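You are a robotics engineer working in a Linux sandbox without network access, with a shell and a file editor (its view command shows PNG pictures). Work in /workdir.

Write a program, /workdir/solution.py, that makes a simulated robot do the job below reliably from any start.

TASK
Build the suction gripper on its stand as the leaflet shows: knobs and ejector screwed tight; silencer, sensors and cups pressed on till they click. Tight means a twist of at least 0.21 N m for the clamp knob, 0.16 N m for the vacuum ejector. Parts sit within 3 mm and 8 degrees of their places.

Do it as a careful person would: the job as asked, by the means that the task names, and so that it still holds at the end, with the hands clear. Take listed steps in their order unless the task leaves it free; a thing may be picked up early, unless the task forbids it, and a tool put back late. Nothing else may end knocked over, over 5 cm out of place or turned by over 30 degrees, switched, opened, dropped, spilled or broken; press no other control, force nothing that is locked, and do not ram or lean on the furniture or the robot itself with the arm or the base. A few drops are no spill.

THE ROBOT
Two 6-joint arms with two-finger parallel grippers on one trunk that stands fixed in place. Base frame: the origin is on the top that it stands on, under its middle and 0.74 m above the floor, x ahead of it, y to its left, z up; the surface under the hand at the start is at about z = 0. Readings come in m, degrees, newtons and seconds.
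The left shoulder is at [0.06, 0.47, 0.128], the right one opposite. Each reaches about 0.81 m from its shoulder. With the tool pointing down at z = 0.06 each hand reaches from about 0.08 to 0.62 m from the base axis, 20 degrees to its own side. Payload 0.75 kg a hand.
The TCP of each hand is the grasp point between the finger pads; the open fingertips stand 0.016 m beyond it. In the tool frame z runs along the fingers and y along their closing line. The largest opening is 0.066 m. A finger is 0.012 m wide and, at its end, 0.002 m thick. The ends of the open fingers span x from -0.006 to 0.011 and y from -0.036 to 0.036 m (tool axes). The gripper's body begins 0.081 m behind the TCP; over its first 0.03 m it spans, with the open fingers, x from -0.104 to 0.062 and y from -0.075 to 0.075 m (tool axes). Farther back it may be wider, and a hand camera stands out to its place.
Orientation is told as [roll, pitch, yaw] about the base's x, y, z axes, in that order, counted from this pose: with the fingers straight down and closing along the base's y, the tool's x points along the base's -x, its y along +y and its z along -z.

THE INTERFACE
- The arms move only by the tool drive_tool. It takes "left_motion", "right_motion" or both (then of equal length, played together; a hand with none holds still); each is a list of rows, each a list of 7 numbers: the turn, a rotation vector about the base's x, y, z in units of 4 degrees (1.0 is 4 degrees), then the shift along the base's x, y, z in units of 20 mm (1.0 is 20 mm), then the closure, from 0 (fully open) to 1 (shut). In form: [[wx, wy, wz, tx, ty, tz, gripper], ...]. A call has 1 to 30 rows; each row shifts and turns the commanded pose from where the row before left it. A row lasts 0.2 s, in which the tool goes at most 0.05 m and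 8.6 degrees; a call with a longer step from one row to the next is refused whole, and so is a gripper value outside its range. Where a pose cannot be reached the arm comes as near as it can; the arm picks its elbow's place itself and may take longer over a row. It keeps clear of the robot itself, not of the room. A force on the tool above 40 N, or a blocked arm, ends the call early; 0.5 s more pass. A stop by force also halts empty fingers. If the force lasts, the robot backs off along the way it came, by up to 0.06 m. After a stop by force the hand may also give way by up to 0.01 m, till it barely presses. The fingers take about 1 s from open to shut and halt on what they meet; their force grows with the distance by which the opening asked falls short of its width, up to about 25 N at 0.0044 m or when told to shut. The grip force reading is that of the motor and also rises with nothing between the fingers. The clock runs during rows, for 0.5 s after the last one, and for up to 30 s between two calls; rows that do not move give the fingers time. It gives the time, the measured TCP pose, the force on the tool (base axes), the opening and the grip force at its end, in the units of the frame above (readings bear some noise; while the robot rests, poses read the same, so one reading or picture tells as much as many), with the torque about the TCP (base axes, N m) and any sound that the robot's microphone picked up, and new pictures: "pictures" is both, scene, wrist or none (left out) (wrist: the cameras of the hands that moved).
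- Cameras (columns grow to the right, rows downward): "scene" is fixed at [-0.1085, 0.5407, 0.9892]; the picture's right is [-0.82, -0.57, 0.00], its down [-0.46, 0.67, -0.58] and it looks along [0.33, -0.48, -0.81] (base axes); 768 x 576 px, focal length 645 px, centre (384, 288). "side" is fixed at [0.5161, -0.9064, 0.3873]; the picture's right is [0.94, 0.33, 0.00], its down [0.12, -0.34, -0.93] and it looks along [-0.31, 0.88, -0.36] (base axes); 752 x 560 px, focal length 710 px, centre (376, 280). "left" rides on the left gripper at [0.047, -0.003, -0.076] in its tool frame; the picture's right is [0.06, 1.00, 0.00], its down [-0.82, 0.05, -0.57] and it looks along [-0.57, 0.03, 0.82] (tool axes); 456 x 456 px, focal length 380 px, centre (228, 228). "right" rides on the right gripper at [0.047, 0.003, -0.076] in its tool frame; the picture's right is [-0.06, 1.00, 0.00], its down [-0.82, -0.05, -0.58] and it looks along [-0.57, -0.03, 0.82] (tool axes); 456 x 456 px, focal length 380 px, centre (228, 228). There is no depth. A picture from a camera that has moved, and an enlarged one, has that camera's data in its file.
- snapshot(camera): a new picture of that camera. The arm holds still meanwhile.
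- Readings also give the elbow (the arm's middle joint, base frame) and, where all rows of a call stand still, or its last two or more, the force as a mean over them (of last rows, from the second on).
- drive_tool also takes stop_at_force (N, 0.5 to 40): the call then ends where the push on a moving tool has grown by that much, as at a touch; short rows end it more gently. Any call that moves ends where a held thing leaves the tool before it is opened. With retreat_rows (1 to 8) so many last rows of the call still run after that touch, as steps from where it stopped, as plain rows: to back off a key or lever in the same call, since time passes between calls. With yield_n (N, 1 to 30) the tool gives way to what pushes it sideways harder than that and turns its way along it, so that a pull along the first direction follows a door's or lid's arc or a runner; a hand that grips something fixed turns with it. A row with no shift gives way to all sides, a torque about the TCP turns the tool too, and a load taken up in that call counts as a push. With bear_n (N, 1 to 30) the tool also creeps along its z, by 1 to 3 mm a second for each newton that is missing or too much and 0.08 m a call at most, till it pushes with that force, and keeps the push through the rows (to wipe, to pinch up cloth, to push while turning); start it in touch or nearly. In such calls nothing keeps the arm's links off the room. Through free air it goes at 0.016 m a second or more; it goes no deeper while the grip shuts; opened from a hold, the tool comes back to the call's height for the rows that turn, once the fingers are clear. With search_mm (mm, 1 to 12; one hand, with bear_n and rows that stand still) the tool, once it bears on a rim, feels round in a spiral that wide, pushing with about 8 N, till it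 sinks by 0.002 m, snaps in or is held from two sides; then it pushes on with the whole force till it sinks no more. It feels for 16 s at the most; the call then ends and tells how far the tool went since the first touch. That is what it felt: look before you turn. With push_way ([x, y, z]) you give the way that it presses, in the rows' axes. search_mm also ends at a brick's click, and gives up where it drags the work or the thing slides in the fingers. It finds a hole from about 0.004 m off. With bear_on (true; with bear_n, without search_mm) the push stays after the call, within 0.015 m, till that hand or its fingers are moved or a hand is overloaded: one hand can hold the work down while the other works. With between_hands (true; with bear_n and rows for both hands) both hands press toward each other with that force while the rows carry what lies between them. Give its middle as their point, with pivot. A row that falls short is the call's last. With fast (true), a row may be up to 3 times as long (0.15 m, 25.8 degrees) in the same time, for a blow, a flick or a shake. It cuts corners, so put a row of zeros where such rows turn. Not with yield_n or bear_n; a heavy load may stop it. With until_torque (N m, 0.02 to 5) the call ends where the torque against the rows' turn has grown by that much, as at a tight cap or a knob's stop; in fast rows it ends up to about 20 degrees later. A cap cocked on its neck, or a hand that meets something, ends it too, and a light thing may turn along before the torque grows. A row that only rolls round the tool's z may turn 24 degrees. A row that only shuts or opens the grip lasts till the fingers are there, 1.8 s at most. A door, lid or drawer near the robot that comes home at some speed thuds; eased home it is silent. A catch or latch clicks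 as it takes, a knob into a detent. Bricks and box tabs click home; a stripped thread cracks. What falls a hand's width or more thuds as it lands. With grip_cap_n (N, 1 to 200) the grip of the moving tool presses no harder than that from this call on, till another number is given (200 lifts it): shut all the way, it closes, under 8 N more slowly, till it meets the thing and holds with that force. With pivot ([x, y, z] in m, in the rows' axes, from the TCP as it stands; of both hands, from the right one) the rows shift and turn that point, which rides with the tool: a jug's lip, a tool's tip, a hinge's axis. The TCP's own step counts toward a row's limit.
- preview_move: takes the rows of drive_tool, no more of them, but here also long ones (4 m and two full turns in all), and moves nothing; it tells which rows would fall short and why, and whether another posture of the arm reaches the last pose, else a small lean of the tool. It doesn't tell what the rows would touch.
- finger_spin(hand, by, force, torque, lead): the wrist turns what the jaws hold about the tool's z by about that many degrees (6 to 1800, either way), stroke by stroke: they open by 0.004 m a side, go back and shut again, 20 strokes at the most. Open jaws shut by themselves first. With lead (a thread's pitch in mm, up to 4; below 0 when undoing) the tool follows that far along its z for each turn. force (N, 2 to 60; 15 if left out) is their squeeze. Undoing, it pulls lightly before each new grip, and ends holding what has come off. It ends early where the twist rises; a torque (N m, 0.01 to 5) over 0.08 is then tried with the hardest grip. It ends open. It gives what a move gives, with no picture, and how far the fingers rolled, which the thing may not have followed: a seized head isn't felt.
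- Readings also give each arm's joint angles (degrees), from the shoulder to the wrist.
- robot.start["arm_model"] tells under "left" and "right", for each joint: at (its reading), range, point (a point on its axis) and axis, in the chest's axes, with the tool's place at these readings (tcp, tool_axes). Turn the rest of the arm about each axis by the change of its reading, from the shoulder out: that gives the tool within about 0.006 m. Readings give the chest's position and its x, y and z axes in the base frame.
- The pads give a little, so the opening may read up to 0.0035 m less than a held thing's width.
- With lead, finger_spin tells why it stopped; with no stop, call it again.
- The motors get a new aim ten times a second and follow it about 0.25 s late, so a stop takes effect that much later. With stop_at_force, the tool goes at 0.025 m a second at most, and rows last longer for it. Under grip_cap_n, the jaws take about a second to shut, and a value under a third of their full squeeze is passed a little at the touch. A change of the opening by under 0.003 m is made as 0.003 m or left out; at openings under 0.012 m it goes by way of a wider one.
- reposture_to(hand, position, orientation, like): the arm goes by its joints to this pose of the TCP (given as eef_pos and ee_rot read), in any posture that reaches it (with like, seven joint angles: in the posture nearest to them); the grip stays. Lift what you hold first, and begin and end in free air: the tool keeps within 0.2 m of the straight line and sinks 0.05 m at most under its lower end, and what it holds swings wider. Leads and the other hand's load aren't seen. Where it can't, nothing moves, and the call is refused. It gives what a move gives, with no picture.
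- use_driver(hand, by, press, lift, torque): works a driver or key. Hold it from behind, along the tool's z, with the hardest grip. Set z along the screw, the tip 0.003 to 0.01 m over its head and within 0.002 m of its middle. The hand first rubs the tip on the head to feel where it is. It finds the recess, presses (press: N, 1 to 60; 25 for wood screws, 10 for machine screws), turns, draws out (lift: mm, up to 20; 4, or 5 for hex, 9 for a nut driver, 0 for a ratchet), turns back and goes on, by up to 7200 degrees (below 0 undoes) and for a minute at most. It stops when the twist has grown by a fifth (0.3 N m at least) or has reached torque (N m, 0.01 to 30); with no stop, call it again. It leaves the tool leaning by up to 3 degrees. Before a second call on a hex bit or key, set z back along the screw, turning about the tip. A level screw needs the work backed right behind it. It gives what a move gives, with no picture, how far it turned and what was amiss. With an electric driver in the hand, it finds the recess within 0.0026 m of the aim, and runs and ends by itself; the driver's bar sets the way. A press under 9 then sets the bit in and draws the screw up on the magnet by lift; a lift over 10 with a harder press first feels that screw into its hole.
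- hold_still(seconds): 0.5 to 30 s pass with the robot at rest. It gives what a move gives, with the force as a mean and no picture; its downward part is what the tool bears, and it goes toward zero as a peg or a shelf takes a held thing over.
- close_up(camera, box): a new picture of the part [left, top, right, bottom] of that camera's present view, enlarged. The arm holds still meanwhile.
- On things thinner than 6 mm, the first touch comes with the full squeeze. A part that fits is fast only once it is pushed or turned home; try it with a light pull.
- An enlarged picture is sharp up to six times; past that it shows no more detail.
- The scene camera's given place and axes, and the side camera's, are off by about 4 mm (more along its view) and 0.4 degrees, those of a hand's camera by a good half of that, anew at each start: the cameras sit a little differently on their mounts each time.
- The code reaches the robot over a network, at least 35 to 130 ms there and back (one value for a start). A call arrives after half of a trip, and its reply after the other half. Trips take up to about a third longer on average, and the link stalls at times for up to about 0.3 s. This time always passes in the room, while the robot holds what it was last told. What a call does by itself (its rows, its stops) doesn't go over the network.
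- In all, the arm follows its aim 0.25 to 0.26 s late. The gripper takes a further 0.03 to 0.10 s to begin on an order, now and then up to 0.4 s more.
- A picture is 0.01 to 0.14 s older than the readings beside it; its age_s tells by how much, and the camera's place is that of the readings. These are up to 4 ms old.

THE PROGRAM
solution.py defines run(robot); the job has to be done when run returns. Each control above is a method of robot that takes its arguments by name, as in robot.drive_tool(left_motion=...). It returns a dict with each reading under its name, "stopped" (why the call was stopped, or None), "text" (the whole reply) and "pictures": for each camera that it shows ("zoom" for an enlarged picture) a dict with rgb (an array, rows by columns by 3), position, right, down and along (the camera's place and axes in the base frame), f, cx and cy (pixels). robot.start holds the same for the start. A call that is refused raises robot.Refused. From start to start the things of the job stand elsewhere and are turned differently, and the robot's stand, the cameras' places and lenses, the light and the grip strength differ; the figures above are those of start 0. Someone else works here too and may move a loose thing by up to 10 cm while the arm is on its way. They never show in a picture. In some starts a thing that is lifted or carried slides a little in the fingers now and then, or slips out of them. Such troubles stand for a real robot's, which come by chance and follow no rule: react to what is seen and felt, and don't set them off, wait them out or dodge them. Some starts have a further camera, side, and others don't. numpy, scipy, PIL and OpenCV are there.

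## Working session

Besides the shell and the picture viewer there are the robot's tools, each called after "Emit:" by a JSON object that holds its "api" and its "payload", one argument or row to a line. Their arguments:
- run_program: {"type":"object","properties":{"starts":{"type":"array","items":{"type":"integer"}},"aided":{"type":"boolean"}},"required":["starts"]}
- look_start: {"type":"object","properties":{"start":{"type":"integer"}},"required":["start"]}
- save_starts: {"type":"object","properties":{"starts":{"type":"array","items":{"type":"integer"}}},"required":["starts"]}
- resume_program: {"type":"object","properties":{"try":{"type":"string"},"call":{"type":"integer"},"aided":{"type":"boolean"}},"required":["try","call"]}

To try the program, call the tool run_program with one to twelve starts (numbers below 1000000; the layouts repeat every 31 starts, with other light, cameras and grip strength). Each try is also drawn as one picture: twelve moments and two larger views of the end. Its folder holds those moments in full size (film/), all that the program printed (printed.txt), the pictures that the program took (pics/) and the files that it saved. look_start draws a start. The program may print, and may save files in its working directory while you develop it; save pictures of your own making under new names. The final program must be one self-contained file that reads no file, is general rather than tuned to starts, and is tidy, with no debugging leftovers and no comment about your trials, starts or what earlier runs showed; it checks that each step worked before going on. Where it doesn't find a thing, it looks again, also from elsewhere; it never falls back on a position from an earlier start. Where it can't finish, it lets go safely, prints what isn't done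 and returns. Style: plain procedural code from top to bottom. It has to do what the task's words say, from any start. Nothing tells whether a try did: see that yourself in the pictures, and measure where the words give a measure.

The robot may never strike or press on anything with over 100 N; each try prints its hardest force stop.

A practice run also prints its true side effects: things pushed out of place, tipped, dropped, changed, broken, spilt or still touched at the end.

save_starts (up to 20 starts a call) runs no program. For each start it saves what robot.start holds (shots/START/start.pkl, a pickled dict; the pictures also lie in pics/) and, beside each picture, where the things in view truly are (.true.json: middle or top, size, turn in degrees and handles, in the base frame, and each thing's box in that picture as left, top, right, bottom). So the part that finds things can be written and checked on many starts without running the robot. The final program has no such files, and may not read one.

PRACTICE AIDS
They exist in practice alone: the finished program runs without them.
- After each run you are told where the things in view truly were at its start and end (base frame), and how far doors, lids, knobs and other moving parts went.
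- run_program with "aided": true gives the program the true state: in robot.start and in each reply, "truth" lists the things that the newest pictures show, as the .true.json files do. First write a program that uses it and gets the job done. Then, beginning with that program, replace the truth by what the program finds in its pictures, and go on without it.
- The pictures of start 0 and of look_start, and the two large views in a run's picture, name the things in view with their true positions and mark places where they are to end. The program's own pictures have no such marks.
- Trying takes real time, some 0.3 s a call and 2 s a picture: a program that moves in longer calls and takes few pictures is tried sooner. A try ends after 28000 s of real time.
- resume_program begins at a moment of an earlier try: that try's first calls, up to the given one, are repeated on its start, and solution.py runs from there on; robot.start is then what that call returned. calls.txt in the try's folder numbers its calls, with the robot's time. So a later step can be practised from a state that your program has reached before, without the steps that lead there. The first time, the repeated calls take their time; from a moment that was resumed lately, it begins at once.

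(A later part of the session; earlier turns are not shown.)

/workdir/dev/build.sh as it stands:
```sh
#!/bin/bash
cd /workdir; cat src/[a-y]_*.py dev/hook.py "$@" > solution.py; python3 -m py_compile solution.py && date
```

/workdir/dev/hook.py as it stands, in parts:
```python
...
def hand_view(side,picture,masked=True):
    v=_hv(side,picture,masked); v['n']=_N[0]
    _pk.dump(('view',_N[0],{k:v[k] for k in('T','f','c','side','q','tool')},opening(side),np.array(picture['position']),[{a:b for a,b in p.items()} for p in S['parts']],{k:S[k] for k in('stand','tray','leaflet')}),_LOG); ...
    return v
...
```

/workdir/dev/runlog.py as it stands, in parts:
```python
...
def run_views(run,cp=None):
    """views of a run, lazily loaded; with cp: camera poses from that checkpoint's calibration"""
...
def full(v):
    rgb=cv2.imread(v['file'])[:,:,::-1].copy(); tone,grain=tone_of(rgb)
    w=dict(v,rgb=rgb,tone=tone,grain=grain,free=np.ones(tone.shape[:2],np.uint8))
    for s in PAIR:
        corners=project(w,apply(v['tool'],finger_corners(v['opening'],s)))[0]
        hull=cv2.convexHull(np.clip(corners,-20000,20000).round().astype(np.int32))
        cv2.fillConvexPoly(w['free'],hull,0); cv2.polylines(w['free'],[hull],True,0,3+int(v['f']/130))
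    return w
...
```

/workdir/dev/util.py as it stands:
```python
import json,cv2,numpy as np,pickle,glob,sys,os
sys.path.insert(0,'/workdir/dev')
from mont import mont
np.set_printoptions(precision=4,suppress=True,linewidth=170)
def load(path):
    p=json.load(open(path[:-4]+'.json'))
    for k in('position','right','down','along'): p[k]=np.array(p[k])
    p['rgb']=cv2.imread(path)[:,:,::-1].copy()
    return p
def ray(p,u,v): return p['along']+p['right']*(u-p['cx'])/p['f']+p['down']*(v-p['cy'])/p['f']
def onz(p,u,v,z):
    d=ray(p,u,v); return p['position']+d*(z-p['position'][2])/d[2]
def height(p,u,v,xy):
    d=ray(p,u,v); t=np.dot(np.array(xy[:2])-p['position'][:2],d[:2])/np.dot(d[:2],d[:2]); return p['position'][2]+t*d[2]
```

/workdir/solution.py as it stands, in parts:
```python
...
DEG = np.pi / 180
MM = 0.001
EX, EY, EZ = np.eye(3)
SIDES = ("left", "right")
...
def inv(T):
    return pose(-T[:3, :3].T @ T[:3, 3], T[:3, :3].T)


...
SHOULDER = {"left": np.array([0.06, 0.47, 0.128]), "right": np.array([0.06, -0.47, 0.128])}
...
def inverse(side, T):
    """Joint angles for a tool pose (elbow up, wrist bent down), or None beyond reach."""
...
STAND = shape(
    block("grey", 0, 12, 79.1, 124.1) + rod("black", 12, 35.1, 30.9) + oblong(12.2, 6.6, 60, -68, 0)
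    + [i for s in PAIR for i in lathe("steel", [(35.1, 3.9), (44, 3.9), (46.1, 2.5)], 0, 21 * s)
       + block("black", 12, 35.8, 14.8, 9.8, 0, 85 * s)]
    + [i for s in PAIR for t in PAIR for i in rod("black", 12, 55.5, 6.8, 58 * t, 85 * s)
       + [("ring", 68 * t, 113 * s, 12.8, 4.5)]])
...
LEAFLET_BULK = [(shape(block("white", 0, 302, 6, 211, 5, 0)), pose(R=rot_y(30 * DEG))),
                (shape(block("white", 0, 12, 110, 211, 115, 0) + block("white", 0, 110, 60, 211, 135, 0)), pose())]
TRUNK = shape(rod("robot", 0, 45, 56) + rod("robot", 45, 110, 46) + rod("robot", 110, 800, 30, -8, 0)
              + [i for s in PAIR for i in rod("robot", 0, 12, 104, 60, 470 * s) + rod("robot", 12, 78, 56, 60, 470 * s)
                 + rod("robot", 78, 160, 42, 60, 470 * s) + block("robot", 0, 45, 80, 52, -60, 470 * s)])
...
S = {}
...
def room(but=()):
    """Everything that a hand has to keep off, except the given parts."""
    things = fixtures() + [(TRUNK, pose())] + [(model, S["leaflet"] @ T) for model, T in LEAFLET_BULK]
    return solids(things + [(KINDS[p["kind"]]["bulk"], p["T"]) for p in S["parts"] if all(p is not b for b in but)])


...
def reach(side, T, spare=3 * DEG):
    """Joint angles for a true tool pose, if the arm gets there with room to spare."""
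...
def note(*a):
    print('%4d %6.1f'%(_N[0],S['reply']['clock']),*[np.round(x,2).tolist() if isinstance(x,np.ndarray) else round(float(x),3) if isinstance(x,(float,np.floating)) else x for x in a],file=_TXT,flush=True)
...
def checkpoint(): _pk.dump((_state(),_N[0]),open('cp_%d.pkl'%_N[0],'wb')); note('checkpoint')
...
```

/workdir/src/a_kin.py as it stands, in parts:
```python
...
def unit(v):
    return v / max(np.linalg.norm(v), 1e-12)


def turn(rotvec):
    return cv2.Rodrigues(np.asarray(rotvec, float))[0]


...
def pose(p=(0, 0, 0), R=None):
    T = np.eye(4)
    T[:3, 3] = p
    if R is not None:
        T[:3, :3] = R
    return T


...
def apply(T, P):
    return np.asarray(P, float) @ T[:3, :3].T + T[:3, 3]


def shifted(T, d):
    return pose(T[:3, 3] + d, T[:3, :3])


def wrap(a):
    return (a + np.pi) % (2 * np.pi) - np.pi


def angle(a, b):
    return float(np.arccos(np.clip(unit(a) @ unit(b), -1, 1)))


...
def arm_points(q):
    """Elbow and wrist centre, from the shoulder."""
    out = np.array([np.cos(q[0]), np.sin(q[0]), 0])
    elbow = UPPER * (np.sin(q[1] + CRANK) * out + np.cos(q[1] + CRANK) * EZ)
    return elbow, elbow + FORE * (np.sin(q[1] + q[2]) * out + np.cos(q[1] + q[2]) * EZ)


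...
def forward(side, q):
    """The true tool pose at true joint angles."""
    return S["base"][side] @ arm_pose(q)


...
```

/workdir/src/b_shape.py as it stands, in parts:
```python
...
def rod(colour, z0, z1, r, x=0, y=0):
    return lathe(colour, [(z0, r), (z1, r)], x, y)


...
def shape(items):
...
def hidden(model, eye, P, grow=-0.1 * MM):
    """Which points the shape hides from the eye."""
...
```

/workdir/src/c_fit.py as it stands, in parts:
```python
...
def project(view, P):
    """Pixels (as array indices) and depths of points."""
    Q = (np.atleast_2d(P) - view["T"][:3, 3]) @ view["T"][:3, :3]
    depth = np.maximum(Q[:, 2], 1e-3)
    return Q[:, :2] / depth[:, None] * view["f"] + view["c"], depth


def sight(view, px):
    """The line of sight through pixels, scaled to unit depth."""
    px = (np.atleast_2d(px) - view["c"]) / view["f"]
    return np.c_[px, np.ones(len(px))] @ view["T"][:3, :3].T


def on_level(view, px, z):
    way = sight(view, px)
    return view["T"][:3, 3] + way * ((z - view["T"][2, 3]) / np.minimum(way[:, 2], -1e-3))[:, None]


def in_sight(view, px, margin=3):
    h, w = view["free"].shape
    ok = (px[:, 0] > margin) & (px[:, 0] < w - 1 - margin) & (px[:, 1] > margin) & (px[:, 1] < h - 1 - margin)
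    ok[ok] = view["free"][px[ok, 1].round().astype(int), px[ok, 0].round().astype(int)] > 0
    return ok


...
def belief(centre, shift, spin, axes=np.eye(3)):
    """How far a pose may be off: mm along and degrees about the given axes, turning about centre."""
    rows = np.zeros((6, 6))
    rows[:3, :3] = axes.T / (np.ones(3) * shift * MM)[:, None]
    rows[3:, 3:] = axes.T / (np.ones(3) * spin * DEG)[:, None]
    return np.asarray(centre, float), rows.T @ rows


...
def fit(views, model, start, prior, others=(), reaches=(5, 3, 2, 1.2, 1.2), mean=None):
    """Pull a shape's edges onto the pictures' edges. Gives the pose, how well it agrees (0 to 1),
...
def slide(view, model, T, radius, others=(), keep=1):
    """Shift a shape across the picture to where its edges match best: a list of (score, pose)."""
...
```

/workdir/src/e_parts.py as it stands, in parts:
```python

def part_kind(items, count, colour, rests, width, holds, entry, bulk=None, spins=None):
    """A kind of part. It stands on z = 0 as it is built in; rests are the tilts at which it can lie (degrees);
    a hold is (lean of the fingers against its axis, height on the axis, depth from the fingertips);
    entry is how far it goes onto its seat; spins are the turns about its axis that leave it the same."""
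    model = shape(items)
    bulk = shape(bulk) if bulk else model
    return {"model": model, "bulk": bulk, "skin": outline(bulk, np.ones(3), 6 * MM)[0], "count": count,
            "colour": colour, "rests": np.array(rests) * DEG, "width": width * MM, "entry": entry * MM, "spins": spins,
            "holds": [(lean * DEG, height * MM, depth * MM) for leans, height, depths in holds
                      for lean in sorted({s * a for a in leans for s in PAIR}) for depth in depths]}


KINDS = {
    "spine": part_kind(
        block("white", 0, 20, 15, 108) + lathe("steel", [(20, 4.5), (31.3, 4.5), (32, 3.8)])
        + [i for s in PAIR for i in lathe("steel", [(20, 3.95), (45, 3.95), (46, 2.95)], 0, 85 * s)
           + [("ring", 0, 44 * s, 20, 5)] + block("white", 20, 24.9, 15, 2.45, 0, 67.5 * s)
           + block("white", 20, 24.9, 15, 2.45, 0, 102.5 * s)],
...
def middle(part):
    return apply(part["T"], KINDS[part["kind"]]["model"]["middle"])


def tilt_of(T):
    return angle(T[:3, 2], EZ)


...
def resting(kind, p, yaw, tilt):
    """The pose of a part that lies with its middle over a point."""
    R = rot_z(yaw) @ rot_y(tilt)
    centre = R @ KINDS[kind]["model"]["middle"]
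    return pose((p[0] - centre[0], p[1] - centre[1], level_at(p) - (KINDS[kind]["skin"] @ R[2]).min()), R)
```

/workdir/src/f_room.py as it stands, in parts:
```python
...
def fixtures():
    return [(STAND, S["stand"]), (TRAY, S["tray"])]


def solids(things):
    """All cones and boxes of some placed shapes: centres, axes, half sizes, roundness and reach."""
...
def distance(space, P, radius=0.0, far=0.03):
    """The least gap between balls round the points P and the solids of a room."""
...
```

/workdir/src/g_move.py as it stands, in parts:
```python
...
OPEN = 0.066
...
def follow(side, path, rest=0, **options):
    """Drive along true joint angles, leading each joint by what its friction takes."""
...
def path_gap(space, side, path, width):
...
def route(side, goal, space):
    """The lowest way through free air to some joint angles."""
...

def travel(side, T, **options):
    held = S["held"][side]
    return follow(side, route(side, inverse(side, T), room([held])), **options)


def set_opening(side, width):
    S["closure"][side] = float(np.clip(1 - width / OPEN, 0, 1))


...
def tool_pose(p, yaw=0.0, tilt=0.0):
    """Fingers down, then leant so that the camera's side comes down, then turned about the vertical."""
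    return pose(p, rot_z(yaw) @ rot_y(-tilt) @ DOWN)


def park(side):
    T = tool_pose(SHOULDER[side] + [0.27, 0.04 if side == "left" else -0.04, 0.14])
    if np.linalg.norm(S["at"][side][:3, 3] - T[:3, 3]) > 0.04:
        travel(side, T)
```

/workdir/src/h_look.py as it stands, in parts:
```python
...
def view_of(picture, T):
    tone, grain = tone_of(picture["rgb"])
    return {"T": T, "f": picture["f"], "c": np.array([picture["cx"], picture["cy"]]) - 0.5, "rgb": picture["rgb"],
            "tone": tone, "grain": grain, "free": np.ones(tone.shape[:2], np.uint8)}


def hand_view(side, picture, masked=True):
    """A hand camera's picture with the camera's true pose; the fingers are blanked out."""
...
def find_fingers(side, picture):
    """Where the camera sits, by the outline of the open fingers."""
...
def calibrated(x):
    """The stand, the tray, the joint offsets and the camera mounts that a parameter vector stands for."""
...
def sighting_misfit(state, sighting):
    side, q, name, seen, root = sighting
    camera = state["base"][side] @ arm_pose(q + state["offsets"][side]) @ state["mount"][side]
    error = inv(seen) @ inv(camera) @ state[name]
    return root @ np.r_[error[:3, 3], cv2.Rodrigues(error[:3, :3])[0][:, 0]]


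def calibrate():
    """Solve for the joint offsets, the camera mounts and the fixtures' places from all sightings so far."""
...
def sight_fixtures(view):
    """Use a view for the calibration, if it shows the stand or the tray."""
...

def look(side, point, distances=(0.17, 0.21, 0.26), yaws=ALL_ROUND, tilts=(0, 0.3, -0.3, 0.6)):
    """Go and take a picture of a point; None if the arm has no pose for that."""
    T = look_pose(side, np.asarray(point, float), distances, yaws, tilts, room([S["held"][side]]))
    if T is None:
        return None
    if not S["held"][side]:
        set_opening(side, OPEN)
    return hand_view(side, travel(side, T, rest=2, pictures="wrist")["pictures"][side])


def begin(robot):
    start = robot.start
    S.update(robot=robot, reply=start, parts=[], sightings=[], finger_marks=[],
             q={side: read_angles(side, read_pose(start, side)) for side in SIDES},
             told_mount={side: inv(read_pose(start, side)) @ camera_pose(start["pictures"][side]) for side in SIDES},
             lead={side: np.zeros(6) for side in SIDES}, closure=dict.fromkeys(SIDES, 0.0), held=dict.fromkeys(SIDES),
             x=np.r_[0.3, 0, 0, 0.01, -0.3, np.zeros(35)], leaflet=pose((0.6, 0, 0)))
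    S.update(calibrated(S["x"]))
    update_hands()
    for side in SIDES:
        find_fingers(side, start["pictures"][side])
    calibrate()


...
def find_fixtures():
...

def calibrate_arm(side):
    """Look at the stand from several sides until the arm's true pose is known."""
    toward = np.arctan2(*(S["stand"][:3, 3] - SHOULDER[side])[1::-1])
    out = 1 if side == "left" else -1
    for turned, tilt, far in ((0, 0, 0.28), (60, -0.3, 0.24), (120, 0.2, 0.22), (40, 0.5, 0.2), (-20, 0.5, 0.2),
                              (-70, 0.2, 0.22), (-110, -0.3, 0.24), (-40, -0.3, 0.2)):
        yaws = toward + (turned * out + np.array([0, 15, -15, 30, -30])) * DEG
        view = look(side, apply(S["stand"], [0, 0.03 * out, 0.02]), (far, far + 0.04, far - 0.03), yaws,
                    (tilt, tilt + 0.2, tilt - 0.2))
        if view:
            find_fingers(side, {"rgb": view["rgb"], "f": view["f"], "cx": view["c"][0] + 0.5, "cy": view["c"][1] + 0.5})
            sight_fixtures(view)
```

```bash
cd /workdir && python3 - <<'EOF'
s=open('src/e_parts.py').read()
s=s.replace('''def part_kind(''','''def spots(model, colour):
    """Points spread over those faces of a shape that have one colour."""
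    points = []
    for hull, paint in zip(model["hulls"], model["colour"]):
        low, high = hull[:16:2], hull[16::2]
        if paint == colour:
            points += [0.7 * low + 0.3 * high, 0.3 * low + 0.7 * high]
            points += [end.mean(0) + s * (end - end.mean(0)) for end in (low, high) for s in (0.55, 0.8)]
    return np.unique(np.vstack(points).round(6), axis=0)


def part_kind(''')
s=s.replace('''"count": count,
            "colour": colour,''','''"count": count,
            "spots": spots(bulk, colour), "colour": colour,''')
open('src/e_parts.py','w').write(s)
EOF
cat > src/i_find.py <<'EOF'

# ---------------------------------------------------------------- finding the parts

TABLE_TONE = np.array([0.53, 0.51, 0.44], np.float32)
BENCH_LOW, BENCH_HIGH = np.array([-0.12, -0.64]), np.array([0.66, 0.66])


def cover(view, things, colours=None, grow=0.0):
    """The pixels that some placed shapes fill, or their pieces of certain colours."""
    mask = np.zeros(view["free"].shape, np.uint8)
    for model, T in things:
        px, depth = project(view, apply(T, model["hulls"].reshape(-1, 3)))
        for corners, far, paint in zip(px.reshape(-1, 32, 2), depth.reshape(-1, 32), model["colour"]):
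            if far.max() > 0.03 and (colours is None or paint in colours):
                hull = cv2.convexHull(np.clip(corners, -20000, 20000).round().astype(np.int32))
                cv2.fillConvexPoly(mask, hull, 1)
                cv2.polylines(mask, [hull], True, 1, 1 + 2 * int(min(grow * view["f"] / far.mean(), 50)))
    return mask > 0


def arm_shapes(view):
    """Rough shapes of the arms, without the forearm and hand that carry the camera."""
    things = []
    for side, q in view["arms"].items():
        elbow, wrist = apply(S["base"][side], arm_points(q + S["offsets"][side]))
        links = [(SHOULDER[side], elbow, 55), (elbow, wrist, 50), (wrist, forward(side, q)[:3, 3], 110)]
        for a, b, radius in links[:1] if side == view.get("side") else links:
            R = turn(unit(np.cross(EZ, b - a)) * angle(EZ, b - a))
            things.append((shape(rod("robot", -30, np.linalg.norm(b - a) / MM + 30, radius)), pose(a, R)))
    return things


def survey_maps(view):
    """Add to a view where it shows the bench, how far that is, and which pixels have which part's colour."""
    if "paints" in view:
        return
    h, w = view["free"].shape
    v, u = np.mgrid[1.5:h:4, 1.5:w:4]
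    ground = on_level(view, np.c_[u.ravel(), v.ravel()], 0.01)
    on_bench = ((ground[:, :2] > BENCH_LOW) & (ground[:, :2] < BENCH_HIGH)).all(1).reshape(u.shape)
    view["far"] = cv2.resize(np.minimum(project(view, ground)[1], 2).reshape(u.shape).astype(np.float32), (w, h))
    view["bench"] = (cv2.resize(on_bench.astype(np.uint8), (w, h)) > 0) & (view["free"] > 0) & ~cover(
        view, [(TRUNK, pose()), (LEAFLET_BULK[0][0], S["leaflet"] @ LEAFLET_BULK[0][1])] + arm_shapes(view), grow=0.004)
    rgb = cv2.GaussianBlur(view["rgb"].astype(np.float32) / 255, (0, 0), 0.8)
    bare = (view["bench"] & ~cover(view, fixtures(), grow=0.02))[::4, ::4]
    camera = view.get("side", "scene")
    if bare.mean() > 0.2 and view["far"][::4, ::4][bare].mean() * w / view["f"] > 0.2:
        S["balance"][camera] = TABLE_TONE / np.median(rgb[::4, ::4][bare], axis=0)
    rgb *= S["balance"].get(camera, np.ones(3, np.float32))
    hue, sat, val = cv2.split(cv2.cvtColor(rgb, cv2.COLOR_RGB2HSV))
    view["paints"] = {
        "green": (hue > 110) & (hue < 175) & (sat > 0.35) & (val > 0.08),
        "blue": (hue > 195) & (hue < 230) & (sat > 0.42) & (val > 0.15),
        "red": ((hue < 14) | (hue > 345)) & (sat > 0.45) & (val > 0.12),
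        "orange": (hue >= 14) & (hue < 34) & (sat > 0.62) & (val > 0.2),
        "yellow": (hue > 39) & (hue < 64) & (sat > 0.55) & (val > 0.12),
        "white": (rgb.min(2) > 0.56) & (sat < 0.3),
        "black": (val < 0.36) & ((sat < 0.3) | (val < 0.12))}


def placed_shape(part):
    return KINDS[part["kind"]]["bulk"], part["T"]


def in_the_way(views, model, T, but=()):
    """The shapes that may hide some of a placed shape."""
    things = fixtures() + [placed_shape(p) for p in S["parts"] if all(p is not b for b in but)]
    centres = np.array([apply(place, other["middle"]) for other, place in things])
    room_for = np.array([other["radius"] for other, _ in things]) + model["radius"]
    near = np.zeros(len(things), bool)
    for view in views:
        eye, way = view["T"][:3, 3], apply(T, model["middle"]) - view["T"][:3, 3]
        along = np.clip((centres - eye) @ way / (way @ way), 0, 1)
        near |= np.linalg.norm(centres - eye - along[:, None] * way, axis=1) < room_for
    return [thing for thing, close in zip(things, near) if close]


def showing(view, kind, T, others):
    """What share of a part a view should show, and what share of that has the part's colour."""
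    P = KINDS[kind]["spots"]
    P = apply(T, P[~hidden(KINDS[kind]["bulk"], apply(inv(T), view["T"][:3, 3]), P)])
    px = project(view, P)[0]
    seen = in_sight(view, px)
    u, v = px[seen].round().astype(int).T
    seen[seen] = view["bench"][v, u]
    for other, place in others:
        back = inv(place)
        seen[seen] = ~hidden(other, apply(back, view["T"][:3, 3]), apply(back, P[seen]))
    if not seen.any():
        return 0.0, 0.0
    u, v = px[seen].round().astype(int).T
    return seen.mean(), view["paints"][KINDS[kind]["colour"]][v, u].mean()


def lying_belief(kind, T, shift=5.0, lean=1.0):
    """How a part that lies on something may differ from a pose: it can shift and turn, but hardly rise."""
    return belief(apply(T, KINDS[kind]["model"]["middle"]), (shift, shift, 0.8 * lean), (lean, lean, 12))


def guesses(view, kind, px, blob):
    """Poses at which a part could give a patch of its colour."""
    K = KINDS[kind]
    if K["spins"]:
        v, u = np.nonzero(blob)
        flat = on_level(view, np.c_[u, v][::3], 0.016)
        way = np.linalg.svd(flat - flat.mean(0), full_matrices=False)[2][0]
        along = (flat - flat.mean(0)) @ way
        half = abs(K["skin"]).max()
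        shifts = {round(s / 0.01) * 0.01 for s in (along.min() + half, along.max() - half)}
        return [resting(kind, flat.mean(0) + s * way, np.arctan2(way[1], way[0]) + K["spins"][0] + d * DEG, 0)
                for s in shifts for d in (-4, 0, 4)]
    out = []
    for tilt in K["rests"]:
        level = abs(np.sin(tilt)) < 0.1
        for yaw in np.arange(0, 60, 15 if kind == "knob" else 60) if level else np.arange(0, 360, 20):
            T = resting(kind, on_level(view, px, 0.02)[0], yaw * DEG, tilt)
            for _ in range(2):
                spot = apply(T, K["spots"].mean(0))
                T = resting(kind, apply(T, K["model"]["middle"]) + on_level(view, px, spot[2])[0] - spot, yaw * DEG, tilt)
            out.append(T)
    return out


def judge(view, kind, T, others, lean=1.0):
    """Fit a part to a view. Gives a part, with a merit (0 to 1) for how well the picture bears it out."""
    model = KINDS[kind]["model"]
    T, agree, count, _ = fit([view], model, T, lying_belief(kind, T, lean=lean), others)
    share, colour = showing(view, kind, T, others)
    merit = agree * min(1.0, 1.6 * colour) * min(1.0, 1.5 * share) * min(1.0, count / 20)
    return {"kind": kind, "T": T, "merit": merit, "evidence": (agree - 0.3) * count * min(1.0, 1.6 * colour),
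            "grain": np.linalg.norm(T[:3, 3] - view["T"][:3, 3]) / view["f"] / max(share, 0.1), "seated": False}


def identify(view, kind, poses, but=()):
    """The best fit from among some guesses."""
    model = KINDS[kind]["model"]
    others = in_the_way([view], model, poses[0], but)
    slid = []
    for guess in poses:
        radius = 0.006 * view["f"] / np.linalg.norm(guess[:3, 3] - view["T"][:3, 3])
        for score, T in slide(view, model, guess, radius):
            centre = apply(T, model["middle"])
            level = on_level(view, project(view, centre)[0], apply(guess, model["middle"])[2])[0]
            slid.append((score, round(tilt_of(T), 1), shifted(T, level - centre)))
    slid.sort(key=lambda s: -s[0])
    firsts = {tilt: k for k, (_, tilt, _) in reversed(list(enumerate(slid)))}
    chosen = [T for k, (score, _, T) in enumerate(slid) if k < 3 or (k in firsts.values() and score > 0.6 * slid[0][0])]
    return max((judge(view, kind, T, others) for T in chosen), key=lambda p: p["evidence"], default=None)


def loose(kind=None):
    return [p for p in S["parts"] if not p["seated"] and kind in (None, p["kind"])
            and all(p is not held for held in S["held"].values())]


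def forget(part):
    S["parts"] = [p for p in S["parts"] if p is not part]


def overlap(a, b):
    space = solids([placed_shape(a)])
    return distance(space, np.vstack([apply(b["T"], KINDS[b["kind"]]["skin"]), middle(b)])) < -0.004


def review(view):
    """Improve the loose parts' poses by a closer view, and forget those that are no longer there."""
    for part in loose():
        kind, far = part["kind"], np.linalg.norm(middle(part) - view["T"][:3, 3])
        others = in_the_way([view], KINDS[kind]["model"], part["T"], [part])
        share, colour = showing(view, kind, part["T"], others)
        if share < 0.6 or far / view["f"] > 0.0013:
            continue
        if colour < 0.2 and part["merit"] < 0.5 or colour < 0.05:
            forget(part)
        elif far / view["f"] / share < 0.8 * part["grain"] or colour < 0.5:
            again = identify(view, kind, [part["T"]], [part])
            if again and again["merit"] > max(0.45, 0.8 * part["merit"]):
                part.update(again)
            elif far / view["f"] / share < 1.3 * part["grain"]:
                forget(part)


def detect(view):
    """Bring the list of parts up to date with a view."""
    survey_maps(view)
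    review(view)
    for kind in ("cross arm", "cup", "ejector", "sensor", "spring", "spine", "silencer", "knob"):
        K = KINDS[kind]
        known = cover(view, [placed_shape(p) for p in S["parts"]], grow=0.003)
        known |= cover(view, fixtures(), (K["colour"], "steel"), 0.003)
        mask = (view["paints"][K["colour"]] & view["bench"] & ~known & (view["far"] < 0.0014 * view["f"]))
        mask = cv2.morphologyEx(mask.astype(np.uint8), cv2.MORPH_CLOSE, np.ones((3, 3), np.uint8))
        for _ in range(K["count"] + 3):
            if sum(p["kind"] == kind and p["merit"] > 0.6 for p in S["parts"]) >= K["count"]:
                break
            thick = cv2.distanceTransform(mask, cv2.DIST_L2, 3) * view["far"] / view["f"]
            v, u = np.unravel_index(thick.argmax(), thick.shape)
            if thick[v, u] < 0.2 * K["width"]:
                break
            labels = cv2.connectedComponents(mask)[1]
            blob = np.zeros_like(mask)
            cv2.circle(blob, (int(u), int(v)), int(K["model"]["radius"] * 1.2 * view["f"] / view["far"][v, u]), 1, -1)
            blob = (labels == labels[v, u]) & ((blob > 0) | bool(K["spins"]))
            part = identify(view, kind, guesses(view, kind, np.mean(np.nonzero(blob), axis=1)[::-1], blob))
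            mask[blob] = 0
            if part and part["merit"] > 0.4:
                rivals = [p for p in S["parts"] if overlap(p, part) or overlap(part, p)]
                if all(any(p is q for q in loose()) and p["merit"] < part["merit"] for p in rivals):
                    for rival in rivals:
                        forget(rival)
                    S["parts"].append(part)
                    mask[cover(view, [placed_shape(part)], grow=0.003)] = 0
EOF
python3 - <<'EOF'
s=open('/workdir/src/h_look.py').read()
s=s.replace('"tone": tone, "grain": grain, "free": np.ones(tone.shape[:2], np.uint8)}','"tone": tone, "grain": grain, "free": np.ones(tone.shape[:2], np.uint8), "arms": dict(S["q"])}')
s=s.replace('parts=[], sightings=[], finger_marks=[],','parts=[], sightings=[], finger_marks=[], balance={},')
open('/workdir/src/h_look.py','w').write(s)
s=open('/workdir/dev/hook.py').read()
s=s.replace("('T','f','c','side','q','tool')","('T','f','c','side','q','tool','arms')")
open('/workdir/dev/hook.py','w').write(s)
EOF
cat > dev/det1.py <<'EOF'
from runlog import *
NAMES={'tool spine':'spine','cross arm':'cross arm','clamp knob':'knob','vacuum ejector':'ejector','exhaust silencer':'silencer','pan sensor':'sensor','stem spring':'spring','suction cup':'cup'}
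def truth_of(start): return json.load(open('shots/%d/pics/000_scene.true.json'%(start%31)))['things']
def compare(parts,things,verbose=True):
    left=list(things); out=[]
    for p in sorted(parts,key=lambda p:p['kind']):
        c=middle(p); m=[t for t in left if NAMES[t['name']]==p['kind'] and np.linalg.norm(np.array(t['centre'])-c)<.02]
        if m:
            t=min(m,key=lambda t:np.linalg.norm(np.array(t['centre'])-c)); left.remove(t)
            ax=p['T'][:3,2]; dy=wrap(np.arctan2(ax[1],ax[0])-(t['yaw']+180)*DEG)/DEG if t['tilt']==90 else 0
            bad=abs(tilt_of(p['T'])/DEG-t['tilt'])>10 or np.linalg.norm(c-t['centre'])>.008
            if bad or verbose: out.append('%s%s %s t%d/%d dy%d m%.2f'%('BAD ' if bad else '',p['kind'],np.round((c-t['centre'])*1000).astype(int),tilt_of(p['T'])/DEG,t['tilt'],dy,p['merit']))
        else: out.append('EXTRA %s %s t%d m%.2f'%(p['kind'],np.round(c*1000).astype(int),tilt_of(p['T'])/DEG,p['merit']))
    return out+['MISSING %s %s t%d'%(t['name'],t['centre'],t['tilt']) for t in left]
if __name__=='__main__':
  for run,cp,start in(('runs/006_start1','cp_70.pkl',1),('runs/006_start7','cp_71.pkl',7)):
    st=pickle.load(open(run+'/'+cp,'rb'))[0]; S.clear(); S.update(st); S['balance']={}; S['x']=np.r_[S['x'][:18],np.zeros(5),S['x'][18:],np.zeros(5)]
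    S.update(calibrated(S['x'])); S['sightings']=[s for s,l in pickle.load(open('tmp/sight.pkl','rb'))[start==1][1]]; calibrate()
    t0=time.time(); n=0
    for v in run_views(run):
        if v['f']>400: continue
        v['tool']=forward(v['side'],v['q']+S['offsets'][v['side']]); v['T']=v['tool']@S['mount'][v['side']]; v['arms']={**S['q'],v['side']:v['q']}
        w=full(v); before=list(S['parts']); detect(w); n+=1
        new=[p for p in S['parts'] if all(p is not b for b in before)]; gone=[p for p in before if all(p is not b for b in S['parts'])]
        if new or gone: print(v['n'],'+',[(p['kind'],round(float(p['merit']),2),int(tilt_of(p['T'])/DEG)) for p in new],'-',[p['kind'] for p in gone])
    print((time.time()-t0)/n,'s/view'); print('\n'.join(compare(S['parts'],truth_of(start))))
EOF
python3 dev/det1.py
```

```text
4 + [('cup', 0.9, 0), ('cup', 0.92, 0), ('cup', 0.92, 0), ('cup', 0.95, 0), ('sensor', 0.8, 90), ('spring', 0.92, 0), ('spring', 0.91, 0), ('spring', 0.78, 0), ('spring', 0.78, 0), ('silencer', 0.45, 89)] - []
5 + [('cross arm', 0.6, 0), ('knob', 0.61, 179)] - []
7 + [] - ['silencer']
8 + [('silencer', 0.55, 90)] - []
9 + [('ejector', 0.78, 90), ('knob', 0.4, 0)] - ['silencer']
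10 + [('silencer', 0.94, 89)] - []
14 + [('spine', 0.7, 0)] - []
24 + [('knob', 0.82, 0)] - ['knob']
31 + [('knob', 0.53, 54)] - []
33 + [('sensor', 0.78, 90), ('silencer', 0.44, 90)] - ['silencer']
34 + [('silencer', 0.41, 89)] - ['silencer']
35 + [] - ['silencer']
36 + [('cross arm', 0.86, 0)] - []
37 + [('silencer', 0.45, 89)] - []
38 + [('silencer', 0.47, 89)] - ['silencer']
39 + [] - ['knob']
42 + [] - ['silencer']
47 + [('sensor', 0.71, 89)] - ['sensor']
58 + [('silencer', 0.6, 90)] - []
60 + [('knob', 0.53, 0)] - ['knob']
62 + [('silencer', 0.58, 89)] - ['silencer']
68 + [('silencer', 0.46, 89)] - ['silencer']
0.15992647693270728 s/view
cross arm [ 3 -1  0] t0/0 dy0 m0.77
cross arm [4 0 1] t0/0 dy0 m0.86
cup [ 1 -1  0] t0/0 dy0 m0.93
cup [ 0 -2  0] t0/0 dy0 m0.93
cup [ 0 -2  0] t0/0 dy0 m0.94
cup [ 2 -1  0] t0/0 dy0 m0.89
ejector [-1 -1  0] t90/90 dy0 m0.78
knob [3 0 0] t0/0 dy0 m0.82
knob [4 0 0] t0/0 dy0 m0.53
sensor [ 0 -4 -1] t90/90 dy0 m0.78
sensor [ 0 -1  0] t89/90 dy0 m0.71
EXTRA silencer [343  17  21] t89 m0.46
spine [3 1 0] t0/0 dy0 m0.87
spring [-1 -1  0] t0/0 dy0 m0.90
spring [ 1 -1  0] t0/0 dy0 m0.83
spring [-1 -2  0] t0/0 dy0 m0.88
spring [1 0 1] t0/0 dy0 m0.80
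4 + [('cup', 0.75, 179), ('cup', 0.43, 90), ('ejector', 0.59, 89), ('sensor', 0.58, 89), ('spring', 0.91, 0)] - []
5 + [('silencer', 0.61, 89)] - []
8 + [] - ['silencer']
9 + [('cup', 0.83, 0), ('spring', 0.81, 0), ('spring', 0.88, 0), ('silencer', 0.45, 89)] - []
10 + [('spring', 0.93, 0)] - []
12 + [('spine', 0.42, 0), ('silencer', 0.41, 89), ('knob', 0.76, 0)] - []
14 + [('silencer', 0.45, 90)] - []
16 + [('cross arm', 0.55, 0), ('silencer', 0.5, 89)] - []
24 + [('cross arm', 0.83, 0), ('knob', 0.65, 0)] - []
31 + [('silencer', 0.69, 89)] - ['silencer', 'silencer', 'silencer', 'silencer']
32 + [('cup', 0.48, 89)] - ['cup']
35 + [('silencer', 0.46, 89), ('silencer', 0.41, 90)] - ['silencer']
37 + [('cup', 0.69, 59)] - ['cup']
41 + [] - ['sensor']
43 + [] - ['silencer']
47 + [('sensor', 0.89, 89)] - []
53 + [('cup', 0.88, 0)] - []
65 + [('silencer', 0.55, 89), ('silencer', 0.55, 89)] - []
67 + [] - ['silencer']
0.19899587404160274 s/view
cross arm [-1  3  1] t0/0 dy0 m0.78
cross arm [0 2 0] t0/0 dy0 m0.83
cup [1 3 0] t179/180 dy0 m0.87
cup [3 3 0] t0/0 dy0 m0.96
cup [3 3 0] t59/59 dy0 m0.78
cup [4 2 0] t0/0 dy0 m0.88
ejector [ 1  2 -1] t90/90 dy0 m0.68
knob [2 2 0] t0/0 dy0 m0.81
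knob [-1  2  0] t0/0 dy0 m0.65
sensor [2 4 0] t89/90 dy0 m0.89
EXTRA silencer [316 280   8] t90 m0.41
EXTRA silencer [345 -50  21] t89 m0.55
EXTRA spine [190 240  24] t1 m0.48
spring [2 3 0] t0/0 dy0 m0.88
spring [3 3 0] t0/0 dy0 m0.86
spring [2 2 0] t0/0 dy0 m0.83
spring [2 3 0] t0/0 dy0 m0.80
MISSING tool spine [0.225, 0.241, 0.023] t0
MISSING pan sensor [0.194, -0.305, 0.008] t90
```

```bash
cd /workdir && python3 - <<'EOF'
s=open('src/h_look.py').read()
s=s.replace('''def look(side, point,''','''def view_from(side, T):
    if not S["held"][side]:
        set_opening(side, OPEN)
    return hand_view(side, travel(side, T, rest=1, pictures="wrist")["pictures"][side])


def look(side, point,''')
s=s.replace('''    if T is None:
        return None
    if not S["held"][side]:
        set_opening(side, OPEN)
    return hand_view(side, travel(side, T, rest=2, pictures="wrist")["pictures"][side])
''','''    return None if T is None else view_from(side, T)
''')
a=s.index('def calibrate_arm'); s=s[:a].rstrip()+'\n'
open('src/h_look.py','w').write(s)
s=open('src/g_move.py').read()
a=s.index('def travel('); b=s.index('def set_opening')
s=s[:a]+'''def travel(side, T, **options):
    park("left" if side == "right" else "right")
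    return follow(side, route(side, inverse(side, T), room([S["held"][side]])), **options)


'''+s[b:]
s=s.replace('''        travel(side, T)
''','''        follow(side, route(side, inverse(side, T), room([S["held"][side]])))
''')
open('src/g_move.py','w').write(s)
EOF
cat > src/j_survey.py <<'EOF'

# ---------------------------------------------------------------- looking round

CELLS = np.array([(x, y, 0.02) for x in np.arange(-0.07, 0.63, 0.025) for y in np.arange(-0.6, 0.63, 0.025)])


def cells_shown(view, usable):
    """Which cells of the bench a camera shows from near enough and steeply enough."""
    way = CELLS - view["T"][:3, 3]
    far = np.linalg.norm(way, axis=1)
    return in_sight(dict(free=usable), project(view, CELLS)[0], 24) & (far < 0.44) & (-way[:, 2] > 0.6 * far)


def take_in(view):
    """Use a hand camera's view for the calibration, the list of parts and the record of what has been seen."""
    sight_fixtures(view)
    if sum(s[0] == view["side"] for s in S["sightings"]) >= 3:
        detect(view)
        shown = cells_shown(view, cv2.erode(view["bench"].astype(np.uint8), np.ones((25, 25), np.uint8)))
        shown[shown] = ~hidden(STAND, apply(inv(S["stand"]), view["T"][:3, 3]), apply(inv(S["stand"]), CELLS[shown]))
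        S["unseen"][shown] = 0


def calibrate_arm(side):
    """Look at the stand from several sides until the arm's true pose is known."""
    toward = np.arctan2(*(S["stand"][:3, 3] - SHOULDER[side])[1::-1])
    out = 1 if side == "left" else -1
    for turned, tilt, far in ((0, 0, 0.28), (60, -0.3, 0.24), (120, 0.2, 0.22), (40, 0.5, 0.2), (-20, 0.5, 0.2),
                              (-70, 0.2, 0.22), (-110, -0.3, 0.24), (-40, -0.3, 0.2)):
        yaws = toward + (turned * out + np.array([0, 15, -15, 30, -30])) * DEG
        view = look(side, apply(S["stand"], [0, 0.03 * out, 0.02]), (far, far + 0.04, far - 0.03), yaws,
                    (tilt, tilt + 0.2, tilt - 0.2))
        if view:
            S["lens"][side] = {"f": view["f"], "c": view["c"], "free": cv2.erode(view["free"], np.ones((31, 31), np.uint8))}
            find_fingers(side, dict(view, cx=view["c"][0] + 0.5, cy=view["c"][1] + 0.5))
            take_in(view)
    if sum(s[0] == side for s in S["sightings"]) < 3:
        raise RuntimeError("the %s hand's camera does not find the stand" % side)


def vantage_points(side, far):
    """Tool poses that look down on the bench, each with its joint angles and the cells that it shows."""
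    out = []
    for x in np.arange(0.02, 0.6, 0.11):
        for y in np.arange(-0.55, 0.6, 0.11):
            for yaw in np.arange(0, 360, 45) * DEG:
                for tilt in (-0.5, -0.2):
                    T = tool_pose((0, 0, 0), yaw, tilt)
                    camera = T @ S["mount"][side]
                    T[:3, 3] = np.array([x, y, 0]) - far * camera[:3, 2] - camera[:3, 3]
                    q = reach(side, T, 8 * DEG)
                    if q is not None:
                        lens = dict(S["lens"][side], T=T @ S["mount"][side])
                        out.append((side, T, q, cells_shown(lens, lens["free"])))
    return out


def reset_unseen(weights=1.0):
    space = solids([(TRUNK, pose())] + [(model, S["leaflet"] @ T) for model, T in LEAFLET_BULK])
    S["unseen"] = weights * np.array([distance(space, cell[None]) > 0.008 for cell in CELLS], float)


def search(sides, done, far=0.34):
    """Look over the cells not yet seen, the most telling view first, until done() or nothing is left."""
    points = [point for side in sides for point in vantage_points(side, far)]
    while points and not done():
        gains = [S["unseen"] @ shown / (1 + abs(q - S["q"][side]).max() + 2 * (side != S["busy"]))
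                 for side, _, q, shown in points]
        side, T, q, shown = points.pop(int(np.argmax(gains)))
        if max(gains) < 0.8:
            return
        if path_gap(room(), side, [q], OPEN) > 0.02:
            take_in(view_from(side, T))


def all_found():
    return all(sum(p["kind"] == kind and p["merit"] > 0.55 for p in S["parts"]) >= K["count"]
               for kind, K in KINDS.items())


def first_look():
    """Find the fixtures, calibrate both arms on the stand and list the parts."""
    for side in SIDES:
        park(side)
    find_fixtures()
    reset_unseen()
    whole = S["unseen"].copy()
    for side, half in (("right", CELLS[:, 1] < 0), ("left", CELLS[:, 1] >= 0)):
        S["unseen"] = whole * half
        calibrate_arm(side)
        search([side], all_found)
EOF
python3 - <<'EOF'
s=open('/workdir/src/g_move.py').read()
s=s.replace('''    park("left" if side == "right" else "right")
''','''    park("left" if side == "right" else "right")
    S["busy"] = side
''')
open('/workdir/src/g_move.py','w').write(s)
s=open('/workdir/src/h_look.py').read()
s=s.replace('balance={},','balance={}, lens={}, busy=None,')
open('/workdir/src/h_look.py','w').write(s)
EOF
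cat > dev/exp4.py <<'EOF'
def run(robot):
    begin(robot)
    globals()['all_found']=lambda:False
    first_look()
    note(len(S['sightings']),'chi',np.array([np.linalg.norm(sighting_misfit(S,s)) for s in S['sightings']]).max(),'unseen',S['unseen'].sum(),'cpu',time.process_time())
    for p in S['parts']: note(p['kind'],middle(p)*1000,tilt_of(p['T'])/DEG,p['merit'])
    checkpoint()
EOF
dev/build.sh dev/exp4.py && sed -i 's/if sum(s\[0\] == side for s in S\["sightings"\]) < 3:/if False:/; s/\]) >= 3:/]) >= 0:/' solution.py && time python3 dev/fake.py 3; dev/build.sh dev/exp4.py
```

```text
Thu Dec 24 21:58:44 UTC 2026
 835.0 1 chi 0.709 unseen 24.0 cpu 185.454
 352  835.0 spring [-3.71, -263.43, 8.1] 89.99 0.61
 352  835.0 knob [488.71, -191.22, 12.14] 54.128 0.433
 352  835.0 spring [-122.73, 558.66, 13.06] 0.079 0.487
 352  835.0 silencer [-108.35, 591.13, 8.6] 90.052 0.454
 352  835.0 knob [534.13, 204.63, 10.0] 0.003 0.492
 352  835.0 spring [452.44, -113.26, 22.09] 90.037 0.451
 352  835.0 cross arm [623.88, 547.54, 25.46] 0.611 0.406
 352  835.0 silencer [651.61, 212.3, 8.58] 90.018 0.475
 352  835.0 silencer [627.14, 302.31, 8.54] 90.047 0.49
 352  835.0 silencer [556.98, 303.5, 8.56] 89.912 0.422
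 352  835.0 silencer [365.16, 633.99, 8.54] 89.988 0.493
 352  835.0 silencer [395.03, 559.93, 8.56] 89.919 0.43
 352  835.0 silencer [333.28, 630.49, 8.55] 89.869 0.43
 352  835.0 spring [24.38, -102.19, 12.99] 0.037 0.581
 352  835.0 spring [-76.69, 325.9, 12.99] 0.058 0.574
 352  835.0 silencer [196.65, 446.04, 8.57] 89.942 0.43
 352  835.0 spring [125.29, 74.67, 13.0] 0.036 0.555
 352  835.0 silencer [155.05, 604.08, 8.55] 90.031 0.418
 352  835.0 ejector [-7.15, 207.68, 13.61] 89.862 0.418
 352  835.0 spring [-83.82, 129.39, 13.06] 0.058 0.862
 352  835.0 silencer [35.01, 317.97, 8.52] 90.071 0.505
 352  835.0 knob [-58.12, 240.23, 10.02] 0.012 0.569
 352  835.0 knob [-97.4, 188.57, 14.72] 90.033 0.441
 352  835.0 spring [336.36, 222.79, 12.98] 0.083 0.556
 352  835.0 silencer [162.64, 331.0, 8.55] 90.004 0.453
 352  835.0 knob [219.3, 250.24, 10.0] 0.108 0.623
 352  835.0 checkpoint

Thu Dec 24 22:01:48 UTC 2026
real	3m4.522s
user	3m4.089s
sys	0m1.406s
```

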